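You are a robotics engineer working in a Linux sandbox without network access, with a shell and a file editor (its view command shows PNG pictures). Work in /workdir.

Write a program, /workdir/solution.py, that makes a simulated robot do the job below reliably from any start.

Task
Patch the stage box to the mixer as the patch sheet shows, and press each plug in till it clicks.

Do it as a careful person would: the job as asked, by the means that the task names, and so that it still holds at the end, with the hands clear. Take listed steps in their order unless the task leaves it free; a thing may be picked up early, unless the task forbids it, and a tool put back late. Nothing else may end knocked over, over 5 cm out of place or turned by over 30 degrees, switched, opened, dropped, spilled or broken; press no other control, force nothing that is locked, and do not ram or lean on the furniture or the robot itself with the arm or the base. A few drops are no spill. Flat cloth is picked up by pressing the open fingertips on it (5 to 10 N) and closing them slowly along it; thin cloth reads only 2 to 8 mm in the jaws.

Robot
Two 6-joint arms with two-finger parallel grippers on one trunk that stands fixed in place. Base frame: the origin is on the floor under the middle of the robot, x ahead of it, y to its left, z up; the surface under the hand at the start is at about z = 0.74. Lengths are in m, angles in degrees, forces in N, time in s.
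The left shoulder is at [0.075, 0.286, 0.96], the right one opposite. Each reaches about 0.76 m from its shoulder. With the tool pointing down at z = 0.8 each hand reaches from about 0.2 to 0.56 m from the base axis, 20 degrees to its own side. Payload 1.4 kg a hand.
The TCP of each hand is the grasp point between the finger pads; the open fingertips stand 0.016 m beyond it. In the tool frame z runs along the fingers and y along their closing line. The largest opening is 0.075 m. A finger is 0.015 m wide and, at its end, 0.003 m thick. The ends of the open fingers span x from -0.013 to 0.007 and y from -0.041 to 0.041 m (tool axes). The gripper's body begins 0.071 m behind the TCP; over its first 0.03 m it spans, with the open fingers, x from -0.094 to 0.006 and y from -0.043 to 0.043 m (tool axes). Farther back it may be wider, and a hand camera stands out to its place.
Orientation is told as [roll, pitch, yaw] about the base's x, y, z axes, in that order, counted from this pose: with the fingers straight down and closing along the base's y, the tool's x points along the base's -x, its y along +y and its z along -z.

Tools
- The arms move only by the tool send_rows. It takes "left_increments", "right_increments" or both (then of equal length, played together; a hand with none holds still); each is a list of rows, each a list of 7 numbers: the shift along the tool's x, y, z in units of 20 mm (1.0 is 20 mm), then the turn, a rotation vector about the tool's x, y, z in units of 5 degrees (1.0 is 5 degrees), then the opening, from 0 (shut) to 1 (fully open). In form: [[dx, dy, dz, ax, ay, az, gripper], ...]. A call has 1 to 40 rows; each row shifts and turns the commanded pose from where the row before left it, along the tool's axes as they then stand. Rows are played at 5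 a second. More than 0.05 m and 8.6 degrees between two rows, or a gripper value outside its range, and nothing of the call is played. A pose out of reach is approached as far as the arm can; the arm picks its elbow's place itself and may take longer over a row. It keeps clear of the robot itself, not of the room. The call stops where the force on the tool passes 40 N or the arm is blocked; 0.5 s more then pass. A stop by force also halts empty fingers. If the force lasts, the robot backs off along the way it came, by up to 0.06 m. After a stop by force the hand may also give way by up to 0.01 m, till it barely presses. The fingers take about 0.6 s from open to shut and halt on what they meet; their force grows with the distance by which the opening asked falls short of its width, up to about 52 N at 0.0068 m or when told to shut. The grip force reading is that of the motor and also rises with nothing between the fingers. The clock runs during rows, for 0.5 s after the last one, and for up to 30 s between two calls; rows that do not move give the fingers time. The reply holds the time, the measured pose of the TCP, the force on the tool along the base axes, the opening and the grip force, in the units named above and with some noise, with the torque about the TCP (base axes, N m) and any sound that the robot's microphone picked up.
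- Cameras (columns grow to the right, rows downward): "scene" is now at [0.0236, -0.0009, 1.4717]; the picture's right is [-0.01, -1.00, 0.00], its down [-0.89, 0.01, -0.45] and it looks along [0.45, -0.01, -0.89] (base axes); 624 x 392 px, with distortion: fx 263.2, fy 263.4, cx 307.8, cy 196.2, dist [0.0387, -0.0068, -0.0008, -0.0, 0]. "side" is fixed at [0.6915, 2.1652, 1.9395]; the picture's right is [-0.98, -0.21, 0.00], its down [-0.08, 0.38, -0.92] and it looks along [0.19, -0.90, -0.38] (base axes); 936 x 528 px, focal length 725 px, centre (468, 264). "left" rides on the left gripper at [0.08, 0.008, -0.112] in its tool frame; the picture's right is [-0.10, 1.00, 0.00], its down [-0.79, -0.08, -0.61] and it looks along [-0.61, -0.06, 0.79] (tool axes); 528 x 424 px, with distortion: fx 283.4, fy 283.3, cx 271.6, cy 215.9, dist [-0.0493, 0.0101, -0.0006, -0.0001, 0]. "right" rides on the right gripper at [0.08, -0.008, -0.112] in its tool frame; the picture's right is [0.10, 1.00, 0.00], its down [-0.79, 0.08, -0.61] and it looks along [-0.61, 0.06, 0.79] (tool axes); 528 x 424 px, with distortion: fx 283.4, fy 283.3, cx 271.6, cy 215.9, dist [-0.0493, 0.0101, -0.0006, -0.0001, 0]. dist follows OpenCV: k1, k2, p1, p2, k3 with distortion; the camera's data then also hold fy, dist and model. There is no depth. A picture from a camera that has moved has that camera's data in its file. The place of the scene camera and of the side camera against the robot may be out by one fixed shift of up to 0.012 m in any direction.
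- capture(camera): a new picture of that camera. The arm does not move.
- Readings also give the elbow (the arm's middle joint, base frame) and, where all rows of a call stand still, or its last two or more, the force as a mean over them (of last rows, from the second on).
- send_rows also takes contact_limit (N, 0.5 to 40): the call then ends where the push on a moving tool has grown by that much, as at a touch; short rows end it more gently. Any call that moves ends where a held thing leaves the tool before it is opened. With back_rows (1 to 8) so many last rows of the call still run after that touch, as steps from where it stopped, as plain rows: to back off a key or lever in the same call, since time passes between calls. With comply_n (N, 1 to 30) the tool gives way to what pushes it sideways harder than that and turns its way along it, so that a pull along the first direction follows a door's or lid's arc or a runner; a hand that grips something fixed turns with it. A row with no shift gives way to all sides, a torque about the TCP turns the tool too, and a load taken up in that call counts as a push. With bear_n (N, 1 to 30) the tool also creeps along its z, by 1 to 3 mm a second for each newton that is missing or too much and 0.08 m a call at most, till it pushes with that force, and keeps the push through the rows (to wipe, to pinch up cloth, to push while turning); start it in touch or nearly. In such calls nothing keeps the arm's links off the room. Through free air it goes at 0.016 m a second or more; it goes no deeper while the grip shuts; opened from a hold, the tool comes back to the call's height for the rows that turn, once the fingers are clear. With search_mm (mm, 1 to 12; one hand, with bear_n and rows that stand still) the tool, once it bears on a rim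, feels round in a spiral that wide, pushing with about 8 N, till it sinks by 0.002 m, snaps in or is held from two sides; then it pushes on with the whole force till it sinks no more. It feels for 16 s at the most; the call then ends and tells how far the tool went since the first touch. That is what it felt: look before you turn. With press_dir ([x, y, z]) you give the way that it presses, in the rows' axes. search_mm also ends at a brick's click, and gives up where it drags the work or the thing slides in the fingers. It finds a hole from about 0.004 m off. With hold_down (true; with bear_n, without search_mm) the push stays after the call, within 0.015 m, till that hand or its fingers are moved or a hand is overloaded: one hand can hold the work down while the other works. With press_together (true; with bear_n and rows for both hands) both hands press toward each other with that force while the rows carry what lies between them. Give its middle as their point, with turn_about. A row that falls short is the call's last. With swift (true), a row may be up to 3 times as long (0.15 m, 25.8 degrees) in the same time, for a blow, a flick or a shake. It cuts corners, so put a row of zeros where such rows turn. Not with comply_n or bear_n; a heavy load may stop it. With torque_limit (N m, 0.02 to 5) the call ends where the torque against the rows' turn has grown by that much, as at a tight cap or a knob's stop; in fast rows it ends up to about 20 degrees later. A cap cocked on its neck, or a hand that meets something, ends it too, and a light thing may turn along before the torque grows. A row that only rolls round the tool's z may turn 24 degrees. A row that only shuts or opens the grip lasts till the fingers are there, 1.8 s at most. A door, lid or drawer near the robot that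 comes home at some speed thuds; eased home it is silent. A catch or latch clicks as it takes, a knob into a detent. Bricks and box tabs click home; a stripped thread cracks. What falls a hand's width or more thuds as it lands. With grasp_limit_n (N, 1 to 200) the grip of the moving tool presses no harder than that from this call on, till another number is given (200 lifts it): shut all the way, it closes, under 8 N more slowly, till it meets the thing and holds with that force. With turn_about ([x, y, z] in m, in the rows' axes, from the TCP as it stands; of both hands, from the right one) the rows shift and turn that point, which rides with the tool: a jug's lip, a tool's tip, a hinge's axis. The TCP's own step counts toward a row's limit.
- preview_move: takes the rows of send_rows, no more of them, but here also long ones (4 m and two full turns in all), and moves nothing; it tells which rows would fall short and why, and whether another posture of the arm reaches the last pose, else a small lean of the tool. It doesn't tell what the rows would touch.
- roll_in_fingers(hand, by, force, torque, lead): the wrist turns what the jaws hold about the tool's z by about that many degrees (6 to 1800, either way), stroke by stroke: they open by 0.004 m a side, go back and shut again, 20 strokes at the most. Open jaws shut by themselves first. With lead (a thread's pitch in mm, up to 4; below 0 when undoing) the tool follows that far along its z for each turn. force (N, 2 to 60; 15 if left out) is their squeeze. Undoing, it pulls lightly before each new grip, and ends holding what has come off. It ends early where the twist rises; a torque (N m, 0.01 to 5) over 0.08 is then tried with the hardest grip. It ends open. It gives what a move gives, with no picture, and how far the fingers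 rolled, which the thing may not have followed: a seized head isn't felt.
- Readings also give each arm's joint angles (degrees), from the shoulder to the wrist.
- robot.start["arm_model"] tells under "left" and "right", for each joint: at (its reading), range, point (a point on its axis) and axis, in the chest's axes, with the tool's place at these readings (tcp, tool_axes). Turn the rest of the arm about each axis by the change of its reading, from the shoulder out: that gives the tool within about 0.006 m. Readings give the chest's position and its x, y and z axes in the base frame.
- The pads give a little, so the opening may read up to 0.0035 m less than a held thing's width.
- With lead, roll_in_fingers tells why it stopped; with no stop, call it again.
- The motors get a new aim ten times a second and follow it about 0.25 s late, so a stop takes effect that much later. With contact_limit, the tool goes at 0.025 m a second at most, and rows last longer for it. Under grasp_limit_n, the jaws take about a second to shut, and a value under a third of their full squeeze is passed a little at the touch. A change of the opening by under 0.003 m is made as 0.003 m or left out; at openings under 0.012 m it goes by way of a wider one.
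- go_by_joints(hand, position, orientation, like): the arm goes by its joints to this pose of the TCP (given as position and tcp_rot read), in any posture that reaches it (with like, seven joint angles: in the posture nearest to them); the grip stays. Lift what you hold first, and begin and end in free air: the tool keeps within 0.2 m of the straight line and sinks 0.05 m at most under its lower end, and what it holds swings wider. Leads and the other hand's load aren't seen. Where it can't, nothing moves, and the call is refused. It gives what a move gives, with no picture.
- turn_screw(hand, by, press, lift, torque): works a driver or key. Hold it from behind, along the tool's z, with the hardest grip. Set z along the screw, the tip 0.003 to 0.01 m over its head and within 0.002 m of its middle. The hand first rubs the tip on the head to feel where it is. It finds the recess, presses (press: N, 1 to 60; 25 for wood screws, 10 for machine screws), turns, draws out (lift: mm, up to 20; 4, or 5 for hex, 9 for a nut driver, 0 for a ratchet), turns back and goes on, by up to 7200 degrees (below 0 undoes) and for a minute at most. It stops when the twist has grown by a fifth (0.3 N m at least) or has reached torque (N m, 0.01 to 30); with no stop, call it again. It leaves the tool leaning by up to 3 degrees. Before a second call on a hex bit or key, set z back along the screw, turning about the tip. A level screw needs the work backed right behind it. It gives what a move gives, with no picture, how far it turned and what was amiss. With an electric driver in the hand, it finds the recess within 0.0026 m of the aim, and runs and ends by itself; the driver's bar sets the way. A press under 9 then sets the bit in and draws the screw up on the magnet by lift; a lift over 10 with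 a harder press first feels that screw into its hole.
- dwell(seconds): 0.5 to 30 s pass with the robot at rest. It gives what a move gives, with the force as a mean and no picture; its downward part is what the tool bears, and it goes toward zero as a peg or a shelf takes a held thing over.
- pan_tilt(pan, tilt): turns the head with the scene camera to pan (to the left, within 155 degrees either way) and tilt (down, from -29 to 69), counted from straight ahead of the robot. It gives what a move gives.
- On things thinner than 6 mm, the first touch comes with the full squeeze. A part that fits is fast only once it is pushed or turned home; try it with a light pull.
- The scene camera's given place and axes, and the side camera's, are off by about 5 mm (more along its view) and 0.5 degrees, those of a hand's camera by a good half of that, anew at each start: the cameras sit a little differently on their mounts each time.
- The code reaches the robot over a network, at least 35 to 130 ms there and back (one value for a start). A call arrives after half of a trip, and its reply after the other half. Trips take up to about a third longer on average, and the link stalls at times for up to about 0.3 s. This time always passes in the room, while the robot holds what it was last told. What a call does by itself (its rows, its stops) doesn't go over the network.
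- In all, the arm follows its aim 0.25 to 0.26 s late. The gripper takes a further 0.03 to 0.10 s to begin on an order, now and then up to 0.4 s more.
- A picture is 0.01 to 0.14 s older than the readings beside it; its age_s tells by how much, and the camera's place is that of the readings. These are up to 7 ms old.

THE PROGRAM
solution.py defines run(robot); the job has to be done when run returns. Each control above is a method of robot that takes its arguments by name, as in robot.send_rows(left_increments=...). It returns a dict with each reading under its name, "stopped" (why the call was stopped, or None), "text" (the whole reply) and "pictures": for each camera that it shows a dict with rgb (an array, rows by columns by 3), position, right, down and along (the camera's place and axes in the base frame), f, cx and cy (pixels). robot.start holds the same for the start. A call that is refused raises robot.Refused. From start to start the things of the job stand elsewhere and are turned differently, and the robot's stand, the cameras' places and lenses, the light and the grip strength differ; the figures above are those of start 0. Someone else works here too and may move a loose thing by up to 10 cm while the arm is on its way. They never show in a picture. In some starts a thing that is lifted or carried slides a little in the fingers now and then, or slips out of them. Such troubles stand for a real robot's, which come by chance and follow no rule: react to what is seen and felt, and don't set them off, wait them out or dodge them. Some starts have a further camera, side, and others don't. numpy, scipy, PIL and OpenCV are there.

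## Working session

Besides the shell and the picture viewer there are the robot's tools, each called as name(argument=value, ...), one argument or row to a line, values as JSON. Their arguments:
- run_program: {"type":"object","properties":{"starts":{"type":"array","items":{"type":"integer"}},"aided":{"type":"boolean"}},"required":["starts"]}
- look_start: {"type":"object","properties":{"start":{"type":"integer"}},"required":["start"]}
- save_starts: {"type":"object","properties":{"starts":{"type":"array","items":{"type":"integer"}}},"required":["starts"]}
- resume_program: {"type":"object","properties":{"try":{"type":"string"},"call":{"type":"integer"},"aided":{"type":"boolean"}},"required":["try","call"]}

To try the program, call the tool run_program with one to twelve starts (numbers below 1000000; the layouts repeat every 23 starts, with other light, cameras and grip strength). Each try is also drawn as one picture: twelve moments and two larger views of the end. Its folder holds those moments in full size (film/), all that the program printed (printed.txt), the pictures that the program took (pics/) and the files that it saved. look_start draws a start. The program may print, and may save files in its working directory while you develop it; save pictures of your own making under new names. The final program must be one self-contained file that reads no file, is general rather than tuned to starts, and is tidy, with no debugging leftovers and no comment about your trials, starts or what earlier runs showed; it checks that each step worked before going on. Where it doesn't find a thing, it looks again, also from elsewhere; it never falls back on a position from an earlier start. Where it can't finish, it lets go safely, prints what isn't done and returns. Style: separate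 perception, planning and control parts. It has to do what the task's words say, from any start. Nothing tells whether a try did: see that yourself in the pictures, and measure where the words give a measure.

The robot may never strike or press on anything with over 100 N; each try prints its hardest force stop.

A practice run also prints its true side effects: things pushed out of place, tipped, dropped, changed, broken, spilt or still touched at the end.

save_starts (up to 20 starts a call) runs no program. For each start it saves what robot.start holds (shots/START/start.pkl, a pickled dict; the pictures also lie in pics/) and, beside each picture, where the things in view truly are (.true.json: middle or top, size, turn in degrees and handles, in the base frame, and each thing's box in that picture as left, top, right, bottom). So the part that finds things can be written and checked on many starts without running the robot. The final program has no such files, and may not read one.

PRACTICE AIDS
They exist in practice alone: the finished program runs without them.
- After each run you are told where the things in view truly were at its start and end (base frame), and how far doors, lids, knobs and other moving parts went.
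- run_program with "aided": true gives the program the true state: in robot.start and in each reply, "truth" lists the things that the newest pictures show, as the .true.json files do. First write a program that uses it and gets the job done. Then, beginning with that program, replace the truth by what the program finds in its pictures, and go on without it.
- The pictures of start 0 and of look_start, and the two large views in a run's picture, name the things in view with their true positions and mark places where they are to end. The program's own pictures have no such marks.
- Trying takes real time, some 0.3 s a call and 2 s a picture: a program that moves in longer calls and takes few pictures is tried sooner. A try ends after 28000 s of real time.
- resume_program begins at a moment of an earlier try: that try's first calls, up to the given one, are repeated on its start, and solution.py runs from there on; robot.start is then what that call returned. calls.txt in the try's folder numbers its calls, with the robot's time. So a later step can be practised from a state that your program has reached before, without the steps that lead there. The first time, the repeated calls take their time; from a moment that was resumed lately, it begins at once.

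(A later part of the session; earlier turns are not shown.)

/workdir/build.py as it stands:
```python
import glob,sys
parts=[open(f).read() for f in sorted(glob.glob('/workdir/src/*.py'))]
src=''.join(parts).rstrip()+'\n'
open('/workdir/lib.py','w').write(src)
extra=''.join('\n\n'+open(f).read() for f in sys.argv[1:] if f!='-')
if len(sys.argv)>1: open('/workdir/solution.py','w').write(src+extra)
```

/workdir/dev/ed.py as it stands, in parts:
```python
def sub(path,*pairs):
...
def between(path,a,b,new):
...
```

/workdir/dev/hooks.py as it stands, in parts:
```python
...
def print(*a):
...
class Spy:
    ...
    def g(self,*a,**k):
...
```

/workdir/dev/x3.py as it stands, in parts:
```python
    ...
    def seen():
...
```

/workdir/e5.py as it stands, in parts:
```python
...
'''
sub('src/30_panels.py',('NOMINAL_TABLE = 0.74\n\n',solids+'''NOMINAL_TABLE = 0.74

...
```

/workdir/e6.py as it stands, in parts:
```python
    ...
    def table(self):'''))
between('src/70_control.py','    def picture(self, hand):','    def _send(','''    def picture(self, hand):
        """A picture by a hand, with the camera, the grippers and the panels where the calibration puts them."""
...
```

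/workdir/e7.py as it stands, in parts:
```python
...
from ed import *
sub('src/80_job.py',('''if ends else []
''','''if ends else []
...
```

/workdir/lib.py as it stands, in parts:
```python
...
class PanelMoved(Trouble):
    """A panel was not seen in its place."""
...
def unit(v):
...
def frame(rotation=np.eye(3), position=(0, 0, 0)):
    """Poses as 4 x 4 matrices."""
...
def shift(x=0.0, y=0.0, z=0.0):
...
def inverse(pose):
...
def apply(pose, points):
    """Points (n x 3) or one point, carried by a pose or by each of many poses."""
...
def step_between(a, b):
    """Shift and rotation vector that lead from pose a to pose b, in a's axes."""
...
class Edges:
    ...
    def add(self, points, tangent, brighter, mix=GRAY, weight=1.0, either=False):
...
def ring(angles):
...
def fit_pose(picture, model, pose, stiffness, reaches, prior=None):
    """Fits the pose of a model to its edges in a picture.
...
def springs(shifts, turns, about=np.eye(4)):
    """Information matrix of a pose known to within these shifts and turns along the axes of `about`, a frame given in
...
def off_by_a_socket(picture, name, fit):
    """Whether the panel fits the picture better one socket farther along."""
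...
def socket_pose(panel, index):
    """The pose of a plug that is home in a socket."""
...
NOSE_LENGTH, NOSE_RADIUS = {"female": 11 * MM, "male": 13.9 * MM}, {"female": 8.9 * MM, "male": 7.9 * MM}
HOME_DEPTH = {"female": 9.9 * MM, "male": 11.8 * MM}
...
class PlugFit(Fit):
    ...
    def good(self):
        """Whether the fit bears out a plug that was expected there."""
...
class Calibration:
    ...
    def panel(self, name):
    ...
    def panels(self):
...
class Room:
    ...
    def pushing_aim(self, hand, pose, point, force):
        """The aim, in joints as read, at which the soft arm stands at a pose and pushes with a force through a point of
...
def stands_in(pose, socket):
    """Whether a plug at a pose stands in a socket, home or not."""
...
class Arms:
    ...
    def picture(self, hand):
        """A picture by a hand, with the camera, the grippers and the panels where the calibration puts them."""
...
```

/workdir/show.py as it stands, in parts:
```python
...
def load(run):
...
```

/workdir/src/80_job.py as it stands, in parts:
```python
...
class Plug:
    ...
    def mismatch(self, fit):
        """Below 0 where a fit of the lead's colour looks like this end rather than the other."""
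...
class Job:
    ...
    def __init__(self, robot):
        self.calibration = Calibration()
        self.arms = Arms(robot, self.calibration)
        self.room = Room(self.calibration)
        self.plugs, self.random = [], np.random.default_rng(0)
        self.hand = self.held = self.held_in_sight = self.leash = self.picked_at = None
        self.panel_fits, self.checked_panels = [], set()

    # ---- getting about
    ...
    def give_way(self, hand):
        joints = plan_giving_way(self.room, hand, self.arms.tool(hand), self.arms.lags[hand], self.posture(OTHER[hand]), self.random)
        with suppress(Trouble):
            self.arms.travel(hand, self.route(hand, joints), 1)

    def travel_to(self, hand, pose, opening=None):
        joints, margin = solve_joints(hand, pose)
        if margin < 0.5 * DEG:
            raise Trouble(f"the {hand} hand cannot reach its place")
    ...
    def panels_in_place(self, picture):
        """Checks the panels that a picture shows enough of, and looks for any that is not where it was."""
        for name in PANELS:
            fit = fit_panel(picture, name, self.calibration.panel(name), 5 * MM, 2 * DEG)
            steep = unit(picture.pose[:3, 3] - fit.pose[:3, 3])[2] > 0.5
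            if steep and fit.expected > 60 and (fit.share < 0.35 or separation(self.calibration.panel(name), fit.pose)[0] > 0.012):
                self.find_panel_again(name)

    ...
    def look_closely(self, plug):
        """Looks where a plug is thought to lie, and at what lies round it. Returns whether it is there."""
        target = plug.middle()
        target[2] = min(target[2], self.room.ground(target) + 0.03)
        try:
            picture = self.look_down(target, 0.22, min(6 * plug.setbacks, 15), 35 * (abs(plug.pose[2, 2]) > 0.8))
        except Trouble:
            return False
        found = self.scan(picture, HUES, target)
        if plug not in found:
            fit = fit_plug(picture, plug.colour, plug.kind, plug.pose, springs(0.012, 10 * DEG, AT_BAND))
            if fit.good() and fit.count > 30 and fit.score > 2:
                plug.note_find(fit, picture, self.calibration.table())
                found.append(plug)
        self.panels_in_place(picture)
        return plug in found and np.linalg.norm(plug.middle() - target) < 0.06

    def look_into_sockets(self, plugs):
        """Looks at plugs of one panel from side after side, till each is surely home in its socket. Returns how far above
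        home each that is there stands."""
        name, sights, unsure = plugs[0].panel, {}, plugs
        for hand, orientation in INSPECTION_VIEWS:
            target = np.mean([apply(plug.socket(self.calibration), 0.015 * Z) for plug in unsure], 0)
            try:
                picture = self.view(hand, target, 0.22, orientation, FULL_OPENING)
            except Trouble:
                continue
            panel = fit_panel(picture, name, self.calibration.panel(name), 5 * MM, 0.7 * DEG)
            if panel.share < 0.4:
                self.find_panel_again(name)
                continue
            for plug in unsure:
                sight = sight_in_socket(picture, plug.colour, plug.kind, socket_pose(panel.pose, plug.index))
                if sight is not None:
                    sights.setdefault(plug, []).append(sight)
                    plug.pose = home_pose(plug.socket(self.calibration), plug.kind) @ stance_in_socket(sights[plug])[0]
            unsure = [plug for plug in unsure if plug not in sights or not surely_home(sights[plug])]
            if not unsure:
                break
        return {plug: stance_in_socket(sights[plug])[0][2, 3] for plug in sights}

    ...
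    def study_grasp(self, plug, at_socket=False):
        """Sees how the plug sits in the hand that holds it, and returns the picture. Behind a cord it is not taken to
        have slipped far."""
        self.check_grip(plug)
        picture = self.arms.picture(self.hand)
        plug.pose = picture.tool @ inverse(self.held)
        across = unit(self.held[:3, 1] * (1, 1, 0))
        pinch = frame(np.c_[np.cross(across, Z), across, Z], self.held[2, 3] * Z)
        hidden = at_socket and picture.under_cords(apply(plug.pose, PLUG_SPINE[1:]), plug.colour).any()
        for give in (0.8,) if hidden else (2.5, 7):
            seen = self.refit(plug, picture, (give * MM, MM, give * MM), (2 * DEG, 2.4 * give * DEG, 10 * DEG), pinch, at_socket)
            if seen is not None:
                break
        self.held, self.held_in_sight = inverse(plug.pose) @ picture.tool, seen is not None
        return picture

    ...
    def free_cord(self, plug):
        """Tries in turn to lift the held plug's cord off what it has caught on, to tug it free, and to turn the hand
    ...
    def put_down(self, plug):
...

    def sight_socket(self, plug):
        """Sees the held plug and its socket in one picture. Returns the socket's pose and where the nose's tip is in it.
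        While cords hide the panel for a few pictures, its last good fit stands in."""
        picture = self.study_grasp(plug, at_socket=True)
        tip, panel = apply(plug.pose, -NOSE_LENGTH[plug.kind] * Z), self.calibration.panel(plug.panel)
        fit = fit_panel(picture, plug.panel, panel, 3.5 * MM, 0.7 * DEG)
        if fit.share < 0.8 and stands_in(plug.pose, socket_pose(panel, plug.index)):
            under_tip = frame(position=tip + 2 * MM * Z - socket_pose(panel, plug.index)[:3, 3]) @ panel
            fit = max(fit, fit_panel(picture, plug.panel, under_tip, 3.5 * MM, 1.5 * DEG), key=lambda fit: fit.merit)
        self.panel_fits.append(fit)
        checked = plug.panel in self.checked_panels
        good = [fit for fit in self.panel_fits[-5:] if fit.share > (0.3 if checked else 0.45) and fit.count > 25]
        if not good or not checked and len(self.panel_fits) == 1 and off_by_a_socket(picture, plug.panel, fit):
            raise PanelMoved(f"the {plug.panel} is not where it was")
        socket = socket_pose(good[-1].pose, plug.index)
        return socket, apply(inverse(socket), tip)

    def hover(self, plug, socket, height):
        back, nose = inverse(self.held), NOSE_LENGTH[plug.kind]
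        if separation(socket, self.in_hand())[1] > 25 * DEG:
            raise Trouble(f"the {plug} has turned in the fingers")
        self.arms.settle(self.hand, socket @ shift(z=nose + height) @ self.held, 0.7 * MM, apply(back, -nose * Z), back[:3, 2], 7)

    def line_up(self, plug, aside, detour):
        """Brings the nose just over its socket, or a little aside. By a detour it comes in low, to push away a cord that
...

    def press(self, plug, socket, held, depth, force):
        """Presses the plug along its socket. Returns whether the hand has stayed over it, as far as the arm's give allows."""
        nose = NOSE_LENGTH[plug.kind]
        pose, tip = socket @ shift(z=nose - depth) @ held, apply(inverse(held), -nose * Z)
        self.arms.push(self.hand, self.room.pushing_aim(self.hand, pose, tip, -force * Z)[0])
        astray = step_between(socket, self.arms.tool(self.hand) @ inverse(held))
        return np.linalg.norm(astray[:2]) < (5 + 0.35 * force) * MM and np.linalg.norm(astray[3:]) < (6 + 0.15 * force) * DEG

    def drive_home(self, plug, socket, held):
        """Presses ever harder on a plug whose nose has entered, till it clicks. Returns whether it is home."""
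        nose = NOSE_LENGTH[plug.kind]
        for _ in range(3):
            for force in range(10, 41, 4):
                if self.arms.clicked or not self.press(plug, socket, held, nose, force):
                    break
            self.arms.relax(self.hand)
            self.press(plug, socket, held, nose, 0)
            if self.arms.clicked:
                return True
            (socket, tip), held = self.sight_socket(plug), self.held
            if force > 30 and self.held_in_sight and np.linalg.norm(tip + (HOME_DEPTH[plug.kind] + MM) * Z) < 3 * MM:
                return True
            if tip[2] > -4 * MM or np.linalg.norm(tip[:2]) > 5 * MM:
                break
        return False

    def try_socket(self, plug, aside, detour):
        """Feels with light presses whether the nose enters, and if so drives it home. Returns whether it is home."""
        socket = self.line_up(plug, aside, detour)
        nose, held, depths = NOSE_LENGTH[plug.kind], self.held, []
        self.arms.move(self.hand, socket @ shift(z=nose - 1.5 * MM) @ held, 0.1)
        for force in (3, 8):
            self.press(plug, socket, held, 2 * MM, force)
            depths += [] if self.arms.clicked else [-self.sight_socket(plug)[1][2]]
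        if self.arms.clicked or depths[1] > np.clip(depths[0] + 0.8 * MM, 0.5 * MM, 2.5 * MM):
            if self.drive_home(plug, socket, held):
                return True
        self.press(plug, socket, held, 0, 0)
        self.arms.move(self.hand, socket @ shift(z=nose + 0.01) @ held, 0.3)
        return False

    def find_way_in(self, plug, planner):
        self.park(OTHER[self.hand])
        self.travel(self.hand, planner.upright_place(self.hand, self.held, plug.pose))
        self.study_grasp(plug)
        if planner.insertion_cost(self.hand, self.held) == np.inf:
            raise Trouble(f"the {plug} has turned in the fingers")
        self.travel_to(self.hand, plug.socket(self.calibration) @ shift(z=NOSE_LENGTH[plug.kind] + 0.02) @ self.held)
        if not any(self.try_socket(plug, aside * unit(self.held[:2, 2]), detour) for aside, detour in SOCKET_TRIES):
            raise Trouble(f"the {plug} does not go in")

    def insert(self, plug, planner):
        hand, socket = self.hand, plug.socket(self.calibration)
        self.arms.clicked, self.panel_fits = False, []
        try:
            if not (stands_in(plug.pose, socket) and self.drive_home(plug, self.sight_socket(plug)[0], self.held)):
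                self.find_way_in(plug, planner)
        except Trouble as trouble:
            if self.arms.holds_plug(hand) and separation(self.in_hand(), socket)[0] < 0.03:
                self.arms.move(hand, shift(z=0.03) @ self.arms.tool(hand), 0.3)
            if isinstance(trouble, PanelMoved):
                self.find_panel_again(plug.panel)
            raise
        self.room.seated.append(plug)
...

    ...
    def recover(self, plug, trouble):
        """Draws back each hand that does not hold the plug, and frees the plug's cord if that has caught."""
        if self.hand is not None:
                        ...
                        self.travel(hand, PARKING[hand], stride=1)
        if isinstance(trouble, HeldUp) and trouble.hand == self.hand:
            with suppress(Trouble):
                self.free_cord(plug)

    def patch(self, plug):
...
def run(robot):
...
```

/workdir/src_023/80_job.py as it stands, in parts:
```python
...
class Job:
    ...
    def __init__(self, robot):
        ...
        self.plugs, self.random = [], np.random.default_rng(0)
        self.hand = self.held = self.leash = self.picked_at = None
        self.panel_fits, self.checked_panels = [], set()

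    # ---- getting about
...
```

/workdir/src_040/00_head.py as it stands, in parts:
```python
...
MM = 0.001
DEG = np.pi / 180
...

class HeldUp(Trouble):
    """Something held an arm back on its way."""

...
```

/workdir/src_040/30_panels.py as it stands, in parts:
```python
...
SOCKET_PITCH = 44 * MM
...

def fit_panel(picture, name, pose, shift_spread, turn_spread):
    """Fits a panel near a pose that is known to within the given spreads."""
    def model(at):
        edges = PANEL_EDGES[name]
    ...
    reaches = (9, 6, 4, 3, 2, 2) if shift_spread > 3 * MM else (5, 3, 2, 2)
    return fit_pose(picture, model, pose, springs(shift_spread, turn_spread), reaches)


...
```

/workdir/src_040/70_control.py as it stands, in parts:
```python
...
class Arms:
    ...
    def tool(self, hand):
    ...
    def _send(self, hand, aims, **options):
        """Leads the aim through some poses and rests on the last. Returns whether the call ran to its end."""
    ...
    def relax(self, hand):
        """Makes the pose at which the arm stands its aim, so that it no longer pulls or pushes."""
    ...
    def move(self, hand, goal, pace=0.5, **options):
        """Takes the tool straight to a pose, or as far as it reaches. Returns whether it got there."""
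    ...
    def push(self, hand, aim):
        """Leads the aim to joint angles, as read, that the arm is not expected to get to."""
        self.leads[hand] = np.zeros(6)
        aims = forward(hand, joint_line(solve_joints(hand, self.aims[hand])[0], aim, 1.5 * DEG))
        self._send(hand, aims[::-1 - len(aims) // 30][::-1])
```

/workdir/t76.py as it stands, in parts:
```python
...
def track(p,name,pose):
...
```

View /workdir/v/a.png

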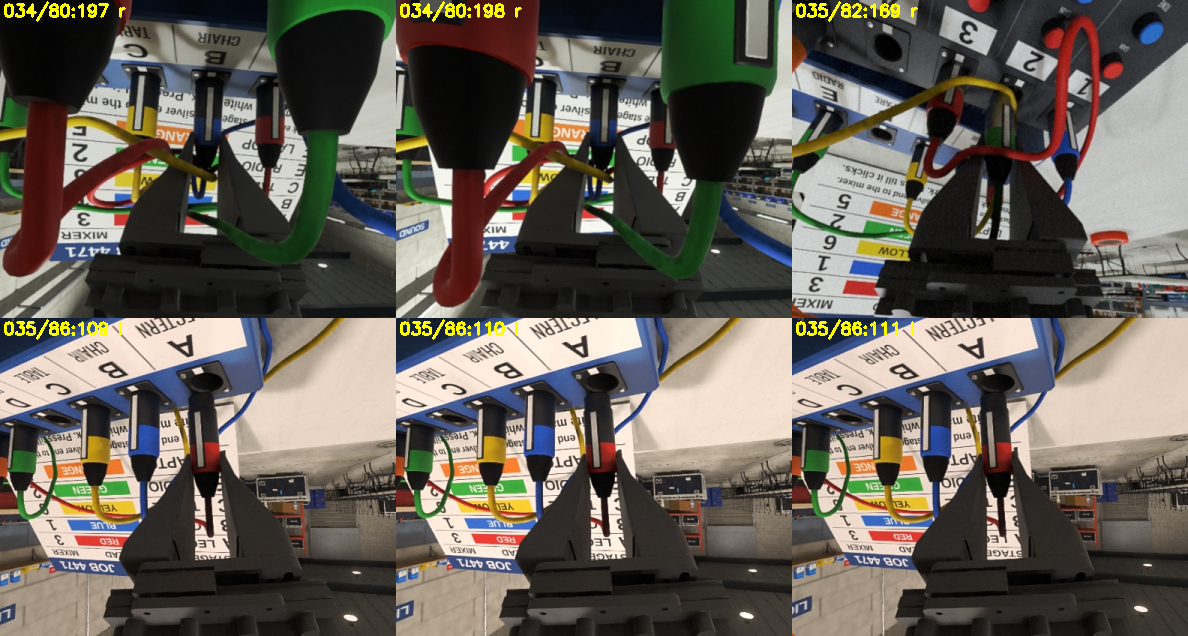

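```bash
cd /workdir && cp -r src src_040b 2>/dev/null; cat > e1.py <<'EOF'
import sys;sys.path.insert(0,'dev')
from ed import *
sub('src/00_head.py',('''class HeldUp(Trouble):''','''class PlugSwung(Trouble):
    """A plug has swung round in the fingers, out of its hand's sight."""


class HeldUp(Trouble):'''))
sub('src/30_panels.py',('''def fit_panel(picture, name, pose, shift_spread, turn_spread):
    """Fits a panel near a pose that is known to within the given spreads."""
''','''def fit_panel(picture, name, pose, shift_spread, turn_spread, nudge=np.zeros(3)):
    """Fits a panel near a pose that is known to within the given spreads, beginning a nudge away from it."""
'''),('''    return fit_pose(picture, model, pose, springs(shift_spread, turn_spread), reaches)
''','''    return fit_pose(picture, model, frame(position=nudge) @ pose, springs(shift_spread, turn_spread), reaches, pose)


def track_panel(picture, name, pose, shift_spread, turn_spread):
    """Fits a panel near a pose. A fit can catch on the wrong ones of its many like edges, so a poor one is begun again
    from ever farther round about."""
    fits = []
    for nudge in np.vstack([np.zeros(3)] + [5 * MM * k * ring(np.arange(6 * k) * np.pi / (3 * k)) for k in (1, 2)]):
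        fits.append(fit_panel(picture, name, pose, shift_spread, turn_spread, picture.pose[:3, :3] @ nudge))
        if fits[-1].share > 0.75 or fits[0].expected < 25:
            break
    return max(fits, key=lambda fit: fit.merit)
'''))
J='src/80_job.py'
sub(J,('''            fit = fit_panel(picture, name, self.calibration.panel(name), 5 * MM, 2 * DEG)''','''            fit = track_panel(picture, name, self.calibration.panel(name), 5 * MM, 2 * DEG)'''),
('''            panel = fit_panel(picture, name, self.calibration.panel(name), 5 * MM, 0.7 * DEG)''','''            panel = track_panel(picture, name, self.calibration.panel(name), 5 * MM, 0.7 * DEG)'''))
EOF
python3 e1.py && python3 build.py && cat > t80.py <<'EOF'
from t76 import *
def one(run):
    L,pic,d=load(run);out=[];txt=open(d+'/log.txt').read().split('\n');seen=set();S=[];ctx=''
    for i,l in enumerate(txt):
        if not l.startswith(' '): ctx=l[2:8]
        if 'find_panel_again' in l: ctx='again'
        m=re.match(r' *pic(\d+) (mixer|stage box) share ([\d.]+) n\d+/(\d+)',l)
        if not m or (m[1],m[2]) in seen or ctx in('again','calibr'): continue
        n=int(m[1]);seen.add((m[1],m[2]))
        if float(m[3])>0.75 or int(m[4])<25: continue
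        p=pic(n);name=m[2];pose=p.panels[name];t0=time.process_time()
        if ctx=='insert':
            f=track_panel(p,name,pose,3.5*MM,.7*DEG);t=time.process_time()-t0;g=track(p,name,pose)
            if f.share<0.72 or f.merit<g.merit-10: out.append('%s %d %s %s -> %.2f n%.0f %s (%.2f)'%(run,n,name[0],m[3],f.share,f.count,step_between(pose,f.pose)[:3]*1000,g.share))
        elif run[:3]=='040':
            f=track_panel(p,name,pose,5*MM,2*DEG if ctx!='inspec' else .7*DEG);t=time.process_time()-t0
            if int(m[4])>60 and unit(p.pose[:3,3]-pose[:3,3])[2]>.5: out.append('   %s %s %d %s %s -> %.2f n%.0f %s t%.1f'%(ctx,run,n,name[0],m[3],f.share,f.count,step_between(pose,f.pose)[:3]*1000,t))
        else: continue
        S.append(t)
    return out,S
if __name__=='__main__':
    R=Pool(2).map(one,[d.split('/')[1] for r in ('032','034','035','040') for d in sorted(glob.glob('runs/%s_*'%r))])
    for o,S in R: print(*o,sep='\n',end='\n'*bool(o))
    S=np.concatenate([S for o,S in R]);print(len(S),S.mean(),S.max())
EOF
python3 t80.py
```

```text
032_start73 31 s 0.12 -> 0.13 n16 [-5.  -5.5 -7.7] (0.16)
034_start80 197 s 0.50 -> 0.50 n89 [10.   0.1  0.3] (0.49)
034_start80 198 s 0.58 -> 0.58 n73 [9.7 0.1 0.8] (0.58)
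035_start86 109 s 0.13 -> 0.50 n90 [  1.7  -5.1 -13.7] (0.34)
035_start86 111 s 0.23 -> 0.44 n77 [-4.1  1.1 -8.6] (0.33)
035_start96 28 s 0.08 -> 0.09 n10 [ -2.   -1.2 -13.3] (0.08)
   pick g 040_start110 21 m 0.36 -> 0.96 n76 [-5.6 -0.2 -1.6] t0.1
   pick g 040_start110 21 s 0.62 -> 0.95 n72 [-6.4 -1.  -1.6] t0.1
   pick b 040_start110 160 m 0.47 -> 0.99 n138 [-0.8 -8.6  1.3] t0.1
040_start110 178 m 0.51 -> 0.82 n144 [ 2.1 -5.6  1.3] (0.94)
040_start110 264 m 0.48 -> 0.90 n163 [-0.  -6.5  0.7] (0.96)
040_start110 267 m 0.45 -> 0.78 n142 [ 0.  -6.6  0.8] (0.97)
040_start110 318 m 0.43 -> 0.90 n158 [ 0.3 -6.5  0.6] (0.96)
   pick b 040_start131 34 m 0.42 -> 0.98 n64 [-6.3  0.7 -3.3] t0.1
   pick o 040_start131 61 s 0.35 -> 0.99 n70 [-7.1  1.9 -4.3] t0.1
   pick b 040_start131 199 m 0.72 -> 0.72 n90 [ 2.2 -1.   0.8] t0.3
   pick o 040_start92 96 s 0.50 -> 0.96 n76 [-5.   1.7 -4. ] t0.0
   pick b 040_start94 305 m 0.53 -> 1.00 n72 [-5.1 -1.4 -3.4] t0.0
334 0.09002498991916164 0.3722801959999984
```

```bash
cd /workdir && cat src/35_plugs.py
```

```text
# ======================================================================================================================
# Perception: the plugs
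# ======================================================================================================================
# A plug's frame lies on its axis where the nose meets the body: z toward the cord, the white stripe toward -x.

KINDS = ("female", "male")
PANEL_OF = {"female": "stage box", "male": "mixer"}
NOSE_LENGTH, NOSE_RADIUS = {"female": 11 * MM, "male": 13.9 * MM}, {"female": 8.9 * MM, "male": 7.9 * MM}
HOME_DEPTH = {"female": 9.9 * MM, "male": 11.8 * MM}
PLUG_RADIUS, BAND_RADIUS, BOOT_RADII = 9.9 * MM, 10.15 * MM, (9.6 * MM, 4.4 * MM)
BAND, TAIL = (22.85 * MM, 40.65 * MM), 57.2 * MM
STRIPE, STRIPE_HALF_WIDTH, STRIPE_RADIUS = (3.2 * MM, 37.8 * MM), 1.7 * MM, 10.05 * MM
AT_BAND = shift(z=np.mean(BAND))
SILVER, RAISED = 0.4, 3.2 * MM
SIDES = np.arange(36) * 10 * DEG


def in_view(picture, points, margin=1.0 * MM):
    return picture.shows(points, margin) & ~behind_panels(picture.panels, picture.pose[:3, 3], points, -3 * MM)


def plug_edges(picture, pose, colour, kind, with_stripe, with_nose=True):
    """The edges of a plug that the picture should show."""
    eye = apply(inverse(pose), picture.pose[:3, 3])
    bearing, distance = np.arctan2(eye[1], eye[0]), max(np.hypot(*eye[:2]), 0.02)
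    edges, mix, silver = Edges(), COLOUR_MIXES[colour], kind == "male"
    tip = -NOSE_LENGTH[kind]

    def outline(ends, radii, count, sign, **more):
        taper = (radii[0] - radii[1]) / (ends[1] - ends[0])
        cosine = (radii[0] - taper * (eye[2] - ends[0])) / distance
        for out in ring(bearing + np.arccos(cosine) * np.array([-1, 1])) if abs(cosine) < 0.6 else ():
            if not (with_stripe and out[0] < -0.85 and radii[1] >= PLUG_RADIUS):
                a, b = (radius * out + z * Z for radius, z in zip(radii, ends))
                edges.add(a + np.linspace(0.15, 0.85, count)[:, None] * (b - a), unit(b - a), sign * out, **more)

    def arc(z, radius, angles, way, **more):
        edges.add(radius * ring(angles) + z * Z, np.cross(Z, ring(angles)), way * Z, **more)

    plain = dict(either=True, weight=0.3 if silver else 0.6)
    outline((tip, 0), [NOSE_RADIUS[kind]] * 2, 4, 1, **plain)
    outline((0, BAND[0]), [PLUG_RADIUS] * 2, 8, 1, **plain)
    outline(BAND, [BAND_RADIUS] * 2, 7, -1, mix=mix)
    outline((BAND[1], TAIL), BOOT_RADII, 4, 1, weight=0.6)
    near = bearing + np.linspace(-1.1, 1.1, 11)
    bare = near[np.cos(near) > -0.85] if with_stripe else near
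    arc(BAND[0], BAND_RADIUS, bare, 1, mix=mix)
    arc(BAND[1], BAND_RADIUS - 0.7 * MM, bare, -1, mix=mix)
    arc(tip, NOSE_RADIUS[kind] - 0.5 * MM, near + np.pi * (eye[2] < tip), -1, **plain)
    if silver and eye[2] < tip - 0.5 * distance:
        arc(tip, NOSE_RADIUS[kind] - 0.5 * MM, near, -1, **plain)
    if abs(eye[2] - TAIL) < 0.35 * distance:
        arc(TAIL, BOOT_RADII[1], bearing + np.array([-0.25, 0, 0.25]), 1, mix=mix, weight=0.6)
    frontal = np.clip(-2.5 * np.cos(bearing) - 0.5, 0, 1)
    for z, way in zip(STRIPE, (1, -1)) if with_stripe and frontal else ():
        edges.add(z * Z - STRIPE_RADIUS * X, Y, way * Z, mix=np.eye(3)[np.argmin(mix)], weight=4 * frontal)
        edges.add(np.linspace(STRIPE[0] + 2 * MM, STRIPE[1] - 2 * MM, 15)[:, None] * Z - STRIPE_RADIUS * X
                  + way * STRIPE_HALF_WIDTH * Y, Z, -way * Y, weight=frontal)
    table = edges.table()
    points = apply(pose, table[:, :3])
    return table[in_view(picture, points) & ~picture.under_cords(points, colour) & (with_nose | (table[:, 2] > 0))]


class Likeness:
    """How much a picture looks like a plug of some colour at each of many poses. It is sampled on a grid that is laid
    round the plug's near side, so the plug's roll does not matter."""

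    ALONG = np.array([-9, -4, 6, 11, 16, 20, 25.5, 28.5, 31.5, 34.5, 37, 44.5, 48.5, 52.5, 61, 66]) * MM
    ACROSS = np.r_[-13, np.arange(-9, 9.1, 1.2), 13] * MM
    NOSE, BODY, BAND, BOOT, CORD = slice(0, 2), slice(2, 6), slice(6, 11), slice(11, 14), slice(14, 16)

    def __init__(self, picture, poses, colour, unhidden=False):
        axis, origin = poses[:, :3, 2], poses[:, :3, 3]
        sight = picture.pose[:3, 3] - origin
        side = unit(np.cross(axis, sight))
        near = np.cross(side, axis)
        radius = np.interp(self.ALONG, (-2 * MM, 0, BAND[1], TAIL, 0.06), (8 * MM, 0.01, 0.01, 4 * MM, 2 * MM))
        bulge = np.sqrt(np.maximum(radius[:, None] ** 2 - self.ACROSS ** 2, 0))
        grid = np.stack(np.broadcast_arrays(self.ALONG[:, None], self.ACROSS, bulge), -1)
        points = origin[:, None] + grid.reshape(-1, 3) @ np.stack([axis, side, near], 1)
        self.shown = np.ones(bulge.shape, bool) if unhidden else in_view(picture, points[0]).reshape(bulge.shape)
        values = picture.sample(picture.project(points), picture.shade(colour)).reshape((-1,) + bulge.shape + (4,))
        coloured, bright, pale, covered = np.moveaxis(values, -1, 0)
        inner, core, outer = np.abs(self.ACROSS) < 8 * MM, np.abs(self.ACROSS) < 3.5 * MM, np.abs(self.ACROSS) > 0.012

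        level = np.maximum(self._mean(bright, self.BAND, inner, 0.5), 0.12)
        ridge = (pale[:, :, 3:-3] - 0.5 * (pale[:, :, 1:-5] + pale[:, :, 5:-1])) / level[:, None, None]
        weights = self.shown[:, 3:-3] * np.array([0] * 2 + [1] * 4 + [1.5] * 5 + [0] * 5)[:, None]
        stripe = ((np.minimum(ridge, 0.6) * weights).sum(1) / np.maximum(weights.sum(0), 5)).max(1)

        front = np.where((self.shown & inner)[:6], bright[:, :6], np.nan).reshape(len(poses), -1)
        shown = np.isfinite(front[0]).sum()
        self.front = np.sort(front)[:, int(0.4 * shown)] / np.sqrt(level) * (1 if shown >= 20 else np.nan)
        self.band = self._mean(coloured, self.BAND, inner)
        cord = np.minimum(self._mean(coloured, self.CORD, core, 0.3) * 2, 1)
        self.score = (np.minimum(self.band, 0.5) * 2 + self.band - self._mean(coloured, self.BAND, outer)
                      - 2 * self._mean(coloured, self.BODY, inner) - 2 * self._mean(coloured, self.BOOT, core)
                      + np.clip(1.4 - 2 * self._mean(bright * (1 - 0.7 * covered), self.BOOT, core, 0.4 * level) / level, -1, 0.7)
                      + 0.7 * cord + 1.5 * stripe)
        self.rough_score = self.score + 0.3 * cord - 1.2 * stripe

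    def _mean(self, values, rows, columns, otherwise=0.0):
        shown = self.shown[rows] & columns
        return values[:, rows][:, shown].mean(1) if shown.sum() >= 3 else np.zeros(len(values)) + otherwise


def refine_likeness(picture, colour, prior, stiffness, rounds=4, count=300):
    """Searches round a pose, as far as its information matrix allows, for the best likeness to a plug."""
    random = np.random.default_rng(0)
    root = np.linalg.cholesky(np.linalg.inv(stiffness))
    centre, shape = np.zeros(6), 1.3 * np.eye(6)
    for _ in range(rounds):
        draws = np.vstack([centre, centre + random.normal(size=(count, 6)) @ shape.T])
        steps = draws @ root.T
        pivoted = np.c_[steps[:, :3] + np.cross(steps[:, 3:], AT_BAND[:3, 3]), steps[:, 3:] * (1, 1, 0)]
        poses = prior @ AT_BAND @ step_pose(pivoted) @ inverse(AT_BAND)
        score = Likeness(picture, poses, colour).score - 0.02 * (draws ** 2).sum(1)
        best = np.argsort(-score)[:count // 15]
        centre, shape = draws[best[0]], np.linalg.cholesky(0.7 * np.cov(draws[best].T) + 0.05 * shape @ shape.T)
    return poses[best]


def find_stripe(picture, pose, colour):
    """Goes round the near side of a plug's band for a pale gap in its colour; a glint, unlike the stripe, leaves the
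    colour in the light. Returns the pose rolled to have its stripe there, and how clear the gap is, from 0 to 1."""
    eye = apply(inverse(pose), picture.pose[:3, 3])
    angles = np.arctan2(eye[1], eye[0]) + np.arange(-72, 73, 3) * DEG
    points = apply(pose, (BAND_RADIUS * ring(angles) + np.linspace(25, 36, 6)[:, None, None] * MM * Z).reshape(-1, 3))
    shown = in_view(picture, points, 0.5 * MM).reshape(6, -1, 1)
    light = (picture.sample(picture.project(points)).reshape(6, -1, 3) * shown).sum(0) / np.maximum(shown.sum(0), 1)
    mix, shown = np.array(COLOUR_MIXES[colour]), shown.sum((0, 2)) >= 2
    amount, apart = light @ mix / mix.clip(0).sum(), (angles - angles[:, None]) / DEG
    gap, *flanks = (shown & (np.abs(apart - middle) < width) for middle, width in ((0, 10), (-27, 8), (27, 8)))
    palest, brightest = (gap * light.min(1)).max(1), (np.any(flanks, 0) * light.max(1)).max(1)
    clearness = (gap.sum(1) >= 6) * np.clip(10 * palest / (brightest + 0.004) - 1, 0, 1)
    for values in (amount, amount / (light.max(1) + 0.004)):
        inside, *beside = (part @ values / np.maximum(part.sum(1), 1) for part in [gap] + flanks)
        beside = np.sort(np.where([flank.sum(1) >= 3 for flank in flanks], beside, np.max(beside, 0)), 0)
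        clearness = np.minimum(clearness, 1 - np.clip(inside / np.maximum(beside.mean(0), 1e-4), 0, 1))
    clearness *= (beside[1] > 0.25) * np.clip(beside[0] / np.maximum(beside[1], 0.01) + 0.6, 0, 1)
    best = np.convolve(clearness, np.ones(3), "same").argmax()
    return pose @ frame(turn((angles[best] - np.pi) * Z)), clearness[best]


class PlugFit(Fit):
    """A plug's fit, with whether and how clearly its stripe shows, its likeness score, and how bright its front is."""

    def __init__(self, fit, likeness, with_stripe=False, clearness=0.0):
        self.__dict__.update(fit.__dict__, with_stripe=with_stripe, clearness=clearness)
        self.score, self.band, self.front = likeness.score[0], likeness.band[0], likeness.front[0]

    def kind(self):
        return None if np.isnan(self.front) else KINDS[int(self.front > SILVER)]

    def good(self):
        """Whether the fit bears out a plug that was expected there."""
        if self.count <= 15:
            return self.count > 9 and self.share > 0.8
        return (self.share > 0.62 and self.score > 2.0 or self.share > 0.75 and self.band > 0.3
                or self.share > 0.7 and self.count > 32 or self.share > 0.88 and self.count > 19)

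    def convincing(self, least_score):
        """Whether the fit shows a plug where none was expected."""
        return self.count > 36 and (self.share > 0.72 and self.score > least_score
                                    or self.share > 0.6 and self.band > 0.93 and self.score > least_score - 0.3)


def fit_plug(picture, colour, kind, prior, stiffness, with_nose=True, least_score=-np.inf):
    """Fits a plug near a pose with the given information matrix. Its kind may be None, for not known."""
    starts = refine_likeness(picture, colour, prior, stiffness)
    likeness = Likeness(picture, starts[:1], colour)
    if likeness.score[0] < least_score:
        return PlugFit(Fit(prior, np.zeros((6, 6)), 0.0, 0.0), likeness)
    kind = kind or KINDS[int(likeness.front[0] > SILVER)]

    def attempt(pose, with_stripe, reaches):
        roll = step_between(prior, pose)[5]
        anchor = prior @ frame(turn(roll * Z)) if roll ** 2 * stiffness[5, 5] > 4 else prior
        fit = fit_pose(picture, lambda at: plug_edges(picture, at, colour, kind, with_stripe, with_nose), pose,
                       stiffness, reaches, anchor)
        step = step_between(anchor, fit.pose)
        return fit.merit - 0.3 * step @ stiffness @ step, fit, with_stripe

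    def attempts(poses, reaches):
        for pose in poses:
            rolled, clearness = find_stripe(picture, pose, colour)
            striped = [attempt(rolled, True, reaches)] if clearness > 0.4 else []
            yield from striped
            if clearness < 0.75 or striped[0][1].share < 0.8:
                yield attempt(unrolled(pose, prior), False, reaches)

    def best(options):
        return max(options, key=lambda option: option[0])

    chosen = best(attempts([starts[0], starts[4], prior], (6, 4, 3, 2, 2)))
    if chosen[1].share < 0.9:
        sight = unit(apply(chosen[1].pose, AT_BAND[:3, 3]) - picture.pose[:3, 3])
        chosen = best([chosen, *attempts(frame(position=np.outer((-10, -5, 5, 10), sight * MM)) @ chosen[1].pose, (4, 3, 2, 2))])
    _, fit, with_stripe = chosen
    rolled, clearness = find_stripe(picture, fit.pose, colour)
    if clearness < 0.3 if with_stripe else clearness > 0.55:
        _, fit, with_stripe = attempt(unrolled(fit.pose, prior) if with_stripe else rolled, not with_stripe, (3, 2, 2))
    return PlugFit(fit, Likeness(picture, fit.pose[None], colour), with_stripe, clearness)


def stripe_evidence(picture, fit, colour):
    """How well the picture agrees with the stripe being on each side of a fitted plug. A stripe that is faint or seen at
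    a slant may be a glint."""
    outward, eye = -ring(SIDES), unit(apply(inverse(fit.pose @ AT_BAND), picture.pose[:3, 3]))
    points = apply(fit.pose, (STRIPE_RADIUS * outward[:, None] + np.linspace(*STRIPE, 6)[:, None] * Z).reshape(-1, 3))
    shown = (in_view(picture, points) & ~picture.under_cords(points, colour)).reshape(len(SIDES), -1).mean(1)
    shown *= np.clip((outward @ unit(eye * (1, 1, 0)) - 0.2) / 0.25, 0, 1)
    weight = fit.with_stripe * (1e4 if fit.clearness > 0.7 and outward[0] @ eye > 0.55 else 10)
    return 1 - 0.97 * shown ** 2 + weight * np.exp(15 * (np.cos(SIDES) - 1))


# A plug as one picture shows it in its socket: how far its band is from home, and that offset's information matrix.
Sight = namedtuple("Sight", "offset information")


def home_pose(socket, kind):
    return socket @ shift(z=NOSE_LENGTH[kind] - HOME_DEPTH[kind])


def sight_in_socket(picture, colour, kind, socket):
    """Fits a plug that should be home in a socket; None if it is not seen. Its distance from the eye is not trusted."""
    home, stiffness, band = home_pose(socket, kind), springs((0.7 * MM, 0.7 * MM, 5 * MM), 4 * DEG), AT_BAND[:3, 3]
    fit = fit_plug(picture, colour, kind, home, stiffness, with_nose=False)
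    if not (fit.good() or fit.share > 0.55 and fit.count > 20):
        return None
    carry, ray = np.c_[np.eye(3), np.cross(band, np.eye(3))], unit(apply(inverse(home), picture.pose[:3, 3]) - band)
    covariance = (4 * carry @ np.linalg.inv(fit.information + stiffness) @ carry.T
                  + (0.4 * MM / fit.share ** 2) ** 2 * (np.eye(3) + 100 * np.outer(ray, ray)))
    return Sight(apply(inverse(home) @ fit.pose, band) - band, np.linalg.inv(covariance))


def stance_in_socket(sights):
    """The pose, counted from home, of a plug that may be raised and lean a little; and the spread of its height."""
    covariance = np.linalg.inv(np.diag([(2.2 * MM) ** -2] * 2 + [0]) + sum(sight.information for sight in sights))
    offset = covariance @ sum(sight.information @ sight.offset for sight in sights)
    return frame(turn(np.cross(Z, offset) / np.mean(BAND)), offset * Z), np.sqrt(covariance[2, 2])


def surely_home(sights):
    stance, spread = stance_in_socket(sights)
    return stance[2, 3] + 2.5 * spread < RAISED


def unrolled(pose, like):
    """A plug's pose, rolled about its axis to be as near as may be to another."""
    turned = pose[:3, :3].T @ like[:3, :3]
    return pose @ frame(turn(np.arctan2(turned[1, 0] - turned[0, 1], turned[0, 0] + turned[1, 1]) * Z))


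def lying_poses(point, headings, slopes=0.0):
    """Poses of a plug with its band at a point and its stripe upward; the cord leaves toward each heading."""
    return frame(turn_about(Z, headings) @ turn_about(Y, np.pi / 2 - np.asarray(slopes)), point) @ inverse(AT_BAND)


def band_spots(picture, colour, height, count=40):
    """Pixels at which a patch of the colour is about as large as a plug's band would be at that height."""
    mask = picture.shade(colour)[..., 0]
    rows, columns = np.mgrid[0:picture.height:8, 0:picture.width:8]
    points = picture.on_level(np.c_[columns.ravel(), rows.ravel()], height)
    sizes = picture.focal[0] * 2 * PLUG_RADIUS / ((points - picture.pose[:3, 3]) @ picture.pose[:3, 2])
    sizes = cv2.resize(sizes.reshape(rows.shape).astype(np.float32), mask.shape[::-1])
    merit = np.zeros_like(mask)
    for size in 13 * 1.4 ** np.arange(5):
        patch = cv2.GaussianBlur(mask, (0, 0), 0.3 * size) - cv2.GaussianBlur(mask, (0, 0), 0.9 * size)
        merit = np.where(np.abs(np.log(np.maximum(sizes, 1) / size)) < 0.18, patch, merit)
    spots = []
    while len(spots) < count:
        _, value, _, spot = cv2.minMaxLoc(merit)
        if value < 0.11:
            break
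        cv2.circle(merit, spot, round(0.8 * float(sizes[spot[::-1]])), 0, -1)
        spots.append(spot)
    return spots


def guess_poses(picture, colour, spot, height, slopes):
    """Likely poses of a plug whose band shows at a pixel and is at about that height, as (likeness, pose), best first."""
    headings, slopes, offsets = (a.ravel() for a in np.meshgrid(np.arange(0, 360, 15) * DEG, np.multiply(slopes, DEG),
                                                                (-4 * MM, 0, 4 * MM), indexing="ij"))
    poses = lying_poses(picture.on_level([spot], height + 6 * MM)[0], headings, slopes)
    side = unit(np.cross(poses[:, :3, 2], -picture.rays([spot])[0]))
    poses[:, :3, 3] += offsets[:, None] * side - 7 * MM * np.cross(side, poses[:, :3, 2])
    scores = Likeness(picture, poses, colour, unhidden=True).rough_score
    rivals = np.where(np.cos(headings - headings[:, None]) > np.cos(35 * DEG), scores, -np.inf).max(1)
    return [(scores[k], poses[k]) for k in np.argsort(-scores) if scores[k] >= rivals[k]]


def fit_at_spot(picture, colour, kind, spot, table, least_score):
    """The fit of a plug whose band shows at a pixel, or None. It may lie on the table, or else lean or hang higher up."""
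    lying = springs((2.5 * MM, 4 * MM, 4 * MM), (10 * DEG, 4 * DEG, 1.0), AT_BAND)
    guess = guess_poses(picture, colour, spot, table + PLUG_RADIUS, [0])[0][1]
    fit = fit_plug(picture, colour, kind, guess, lying, least_score=least_score - 0.1)
    best, bar = (fit, fit.merit + 12) if fit.convincing(least_score) else (None, -np.inf)
    if best and best.share > 0.85:
        return best

    def leeway(pose):
        return springs((4 * MM, 4 * MM, 0.012), 17 * DEG, frame(pose[:3, :3].T @ facing(picture.rays([spot])[0]), AT_BAND[:3, 3]))

    def edges(pose):
        return plug_edges(picture, pose, colour, kind or "female", False)

    trials = [(score, fit_pose(picture, edges, guess, leeway(guess), (6, 4, 3, 2))) for height in (0.03, 0.055, 0.08, 0.105)
              for score, guess in guess_poses(picture, colour, spot, table + height, (-35, 0, 35, 70))[:4] if score > least_score - 0.5]
    for score, trial in sorted(trials, key=lambda pair: -pair[0] - pair[1].count / 8)[:4]:
        if trial.count > 18 and not (best and best.share > 0.85):
            fit = fit_plug(picture, colour, kind, trial.pose, leeway(trial.pose), least_score=least_score)
            if fit.convincing(least_score) and fit.merit > bar and apply(fit.pose, AT_BAND[:3, 3])[2] > table:
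                best, bar = fit, fit.merit
    return best


def find_plugs(picture, colour, kind, table, worth_trying, least_score):
    """The fits of all plugs of a colour (and kind, or None) that show at spots of a picture which are worth trying."""
    scores = {spot: guess_poses(picture, colour, spot, table + 0.03, (-30, 0, 40))[0][0]
              for spot in band_spots(picture, colour, table + 0.025) if worth_trying(spot)}
    found = []
    for spot in sorted(scores, key=scores.get, reverse=True)[:8]:
        if scores[spot] > 1.5 and all(picture.off_ray(spot, apply(fit.pose, AT_BAND[:3, 3])) > 0.012 for fit in found):
            fit = fit_at_spot(picture, colour, kind, spot, table, least_score)
            if fit and worth_trying(picture.project(apply(fit.pose, AT_BAND[:3, 3]))):
                found += [fit] if all(separation(fit.pose, known.pose)[0] > 0.015 for known in found) else []
    return found


def crossing_shift(point, ray, lines):
    """The shift along a line of sight that takes a point to where earlier lines (point, ray) cross it; None if none does."""
    pulls, weights = [], []
    for other_point, other_ray in lines:
        offset, slant = np.cross(other_point - point, other_ray), np.cross(ray, other_ray)
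        along = np.clip(offset @ slant / (slant @ slant + 1e-4), -0.04, 0.04)
        if np.linalg.norm(offset - along * slant) < 7 * MM:
            pulls.append(offset @ slant)
            weights.append(slant @ slant)
    return sum(pulls) / (sum(weights) + 0.04) * ray if pulls else None


def cord_points(picture, table):
    """Points low over the table at which a picture from afar shows something thin and coloured."""
    chroma = np.ptp(picture.tones, axis=2)
    ridges = cv2.morphologyEx(chroma, cv2.MORPH_TOPHAT, np.ones((11, 11)))
    rows, columns = np.nonzero(cv2.dilate(ridges, np.ones((3, 3)))[::3, ::3] > 0.1)
    return picture.on_level(3 * np.c_[columns, rows], table + 0.02) if len(rows) else np.zeros((0, 3))
```

```bash
cd /workdir && cat > t81.py <<'EOF'
from t76 import *
def one(run):
    L,pic,d=load(run);out=[];txt=open(d+'/log.txt').read().split('\n');seen=set();S=[];ctx=''
    for i,l in enumerate(txt):
        if not l.startswith(' '): ctx=l[2:8]
        if 'find_panel_again' in l: ctx='again'
        m=re.match(r' *pic(\d+) (mixer|stage box) share ([\d.]+) n\d+/(\d+)',l)
        if not m or (m[1],m[2]) in seen or ctx!='insert': continue
        n=int(m[1]);seen.add((m[1],m[2]))
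        p=pic(n);name=m[2];pose=p.panels[name]
        f=track_panel(p,name,pose,3.5*MM,.7*DEG)
        r=max(fit_panel(p, name, f.pose @ shift(y=k * SOCKET_PITCH), 2 * MM, 0.7 * DEG).merit for k in (-1,1))-f.merit
        S.append((f.count,r))
        if f.count<36 or r>5: out.append('%s %d %s %.2f n%.0f rival %.0f'%(run,n,name[0],f.share,f.count,r))
    return out,S
if __name__=='__main__':
    R=Pool(2).map(one,[d.split('/')[1] for r in ('034','035','040') for d in sorted(glob.glob('runs/%s_*'%r))])
    for o,S in R: print(*o,sep='\n',end='\n'*bool(o))
    S=np.concatenate([S for o,S in R]);print(len(S),np.percentile(S,[0,1,5,50,95,99,100],axis=0).T)
EOF
sed -i 's/fits\[-1\].share > 0.75 or/fits[-1].share > 0.83 or/' src/30_panels.py; python3 build.py; time python3 t81.py
```

```text
035_start106 73 m 0.91 n140 rival 7
035_start108 184 m 0.94 n29 rival -20
035_start86 109 s 0.50 n90 rival 15
035_start86 111 s 0.44 n77 rival 30
035_start87 82 m 0.92 n128 rival 6
035_start96 28 s 0.09 n10 rival 13
040_start110 87 m 0.90 n114 rival 5
2412 [[  9.5  74.2 103.4 154.7 245.4 276.7 296.5]
 [-66.2 -59.  -46.4 -23.8 -10.   -2.6  29.5]]
real	1m53.973s
user	3m13.133s
sys	0m5.106s
```

```bash
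cd /workdir && cat > e2.py <<'EOF'
import sys;sys.path.insert(0,'dev')
from ed import *
J='src/80_job.py'
sub(J,('''        self.hand = self.held = self.held_in_sight = self.leash = self.picked_at = None
        self.panel_fits, self.checked_panels = [], set()
''','''        self.hand = self.held = self.leash = self.picked_at = None
        self.looks_in_vain, self.checked_panels = 0, set()
'''),
('''            if fit.good() and fit.count > 30 and fit.score > 2:
''','''            other_end = plug.partner not in self.room.seated and plug.mismatch(fit) > plug.partner.mismatch(fit)
            if fit.good() and fit.count > 30 and fit.score > 2 and not other_end:
'''),
('''        self.held, self.held_in_sight = inverse(plug.pose) @ picture.tool, seen is not None
''','''        self.held, self.looks_in_vain = inverse(plug.pose) @ picture.tool, self.looks_in_vain + 1 if seen is None else 0
'''),
('''        self.arms.clicked, self.panel_fits = False, []
''','''        self.arms.clicked = False
        if stands_in(plug.pose, socket):
            self.checked_panels.add(plug.panel)
'''),
('''        """Draws back each hand that does not hold the plug, and frees the plug's cord if that has caught."""''',
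'''        """Draws back each hand that does not hold the plug, frees a cord that has caught, and lays down a plug that has
        swung round."""'''),
('''        if isinstance(trouble, HeldUp) and trouble.hand == self.hand:
            with suppress(Trouble):
                self.free_cord(plug)
''','''        with suppress(Trouble):
            if isinstance(trouble, HeldUp) and trouble.hand == self.hand:
                self.free_cord(plug)
            if isinstance(trouble, PlugSwung) and self.hand is not None:
                self.put_down(plug)
'''))
between(J,'    def sight_socket(','    def hover(','''    def sight_socket(self, plug):
        """Sees the held plug and its socket in one picture. Returns the socket's pose and where the nose's tip is in it.
        A poor fit of the panel is put down to plugs and cords in the way only once the panel's place has been checked."""
        picture, checked = self.study_grasp(plug, at_socket=True), plug.panel in self.checked_panels
        fit = track_panel(picture, plug.panel, self.calibration.panel(plug.panel), 3.5 * MM, 0.7 * DEG)
        if fit.count < 20 or fit.share < (0.3 if checked else 0.65) or not checked and off_by_a_socket(picture, plug.panel, fit):
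            raise PanelMoved(f"the {plug.panel} is not where it was")
        socket, nose = socket_pose(fit.pose, plug.index), NOSE_LENGTH[plug.kind]
        tip = apply(inverse(socket) @ plug.pose, -nose * Z)
        if self.looks_in_vain >= (1 if tip[2] < -nose - 5 * MM else 8):
            raise PlugSwung(f"the {plug} is out of sight in the fingers")
        return socket, tip

''')
between(J,'    def press(','    def find_way_in(','''    def press(self, plug, socket, held, depth, force):
        """Presses the plug along its socket. Returns whether the hand has stayed over it, as far as the arm's give allows,
        and was not stopped."""
        nose = NOSE_LENGTH[plug.kind]
        pose, tip = socket @ shift(z=nose - depth) @ held, apply(inverse(held), -nose * Z)
        if not self.arms.push(self.hand, self.room.pushing_aim(self.hand, pose, tip, -force * Z)[0]):
            return False
        astray = step_between(socket, self.arms.tool(self.hand) @ inverse(held))
        return np.linalg.norm(astray[:2]) < (5 + 0.35 * force) * MM and np.linalg.norm(astray[3:]) < (6 + 0.15 * force) * DEG

    def nose_enters(self, plug, socket, held):
        """Presses lightly and sees whether the nose has sunk into the socket's middle; in doubt a little harder."""
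        self.press(plug, socket, held, 2 * MM, 3)
        for force, enough in ((8, 0.8 * MM), (12, 0.3 * MM)):
            self.press(plug, socket, held, 2 * MM, force)
            if self.arms.clicked:
                return True
            tip = self.sight_socket(plug)[1]
            entry = -tip[2] - np.linalg.norm(tip[:2]) / 2
            if abs(entry) > enough:
                return entry > 0
        return False

    def drive_home(self, plug, socket, held):
        """Presses ever harder on a plug whose nose has entered, till it clicks. Returns whether it is home."""
        nose = NOSE_LENGTH[plug.kind]
        for _ in range(3):
            for force in range(10, 41, 4):
                if self.arms.clicked or not self.press(plug, socket, held, nose, force):
                    break
            self.arms.relax(self.hand)
            self.press(plug, socket, held, nose, 0)
            if self.arms.clicked:
                return True
            (socket, tip), held = self.sight_socket(plug), self.held
            if force > 30 and not self.looks_in_vain and np.linalg.norm(tip + (HOME_DEPTH[plug.kind] + MM) * Z) < 3 * MM:
                return True
            if tip[2] > -4 * MM or np.linalg.norm(tip[:2]) > 5 * MM or self.looks_in_vain:
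                break
        return False

    def try_socket(self, plug, aside, detour):
        """Lines the plug up and, if its nose enters, drives it home. Returns whether it is home."""
        socket = self.line_up(plug, aside, detour)
        nose, held = NOSE_LENGTH[plug.kind], self.held
        self.arms.move(self.hand, socket @ shift(z=nose - 1.5 * MM) @ held, 0.1)
        if self.nose_enters(plug, socket, held) and self.drive_home(plug, socket, held):
            return True
        self.press(plug, socket, held, 0, 0)
        self.arms.move(self.hand, socket @ shift(z=nose + 0.01) @ held, 0.3)
        return False

''')
sub('src/70_control.py',('''        """Leads the aim to joint angles, as read, that the arm is not expected to get to."""''','''        """Leads the aim to joint angles, as read, that the arm is not expected to get to. Returns whether no stop came."""'''),
('''        self._send(hand, aims[::-1 - len(aims) // 30][::-1])''','''        return self._send(hand, aims[::-1 - len(aims) // 30][::-1])'''))
EOF
python3 e2.py; grep -n "held_in_sight\|panel_fits\|looked_in_vain" src/*.py dev/*.py mkresume.py; sed -n '/def insert/,/the whole job/p' src/80_job.py
```

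```text
src/80_job.py:338:        looked_in_vain = False
src/80_job.py:341:                if looked_in_vain and plug.seen_twice or self.look_closely(plug):
src/80_job.py:343:                looked_in_vain = True
    def insert(self, plug, planner):
        hand, socket = self.hand, plug.socket(self.calibration)
        self.arms.clicked = False
        if stands_in(plug.pose, socket):
            self.checked_panels.add(plug.panel)
        try:
            if not (stands_in(plug.pose, socket) and self.drive_home(plug, self.sight_socket(plug)[0], self.held)):
                self.find_way_in(plug, planner)
        except Trouble as trouble:
            if self.arms.holds_plug(hand) and separation(self.in_hand(), socket)[0] < 0.03:
                self.arms.move(hand, shift(z=0.03) @ self.arms.tool(hand), 0.3)
            if isinstance(trouble, PanelMoved):
                self.find_panel_again(plug.panel)
            raise
        self.room.seated.append(plug)
        self.checked_panels.clear()
        if plug.partner.pose is not None and plug.partner not in self.room.seated:
            plug.partner.pose = frame(position=self.leash.point - apply(plug.partner.pose, TAIL * Z)) @ plug.partner.pose
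        self.let_go(hand)
        self.travel(hand, PARKING[hand], stride=1)

    # ---- the whole job
```

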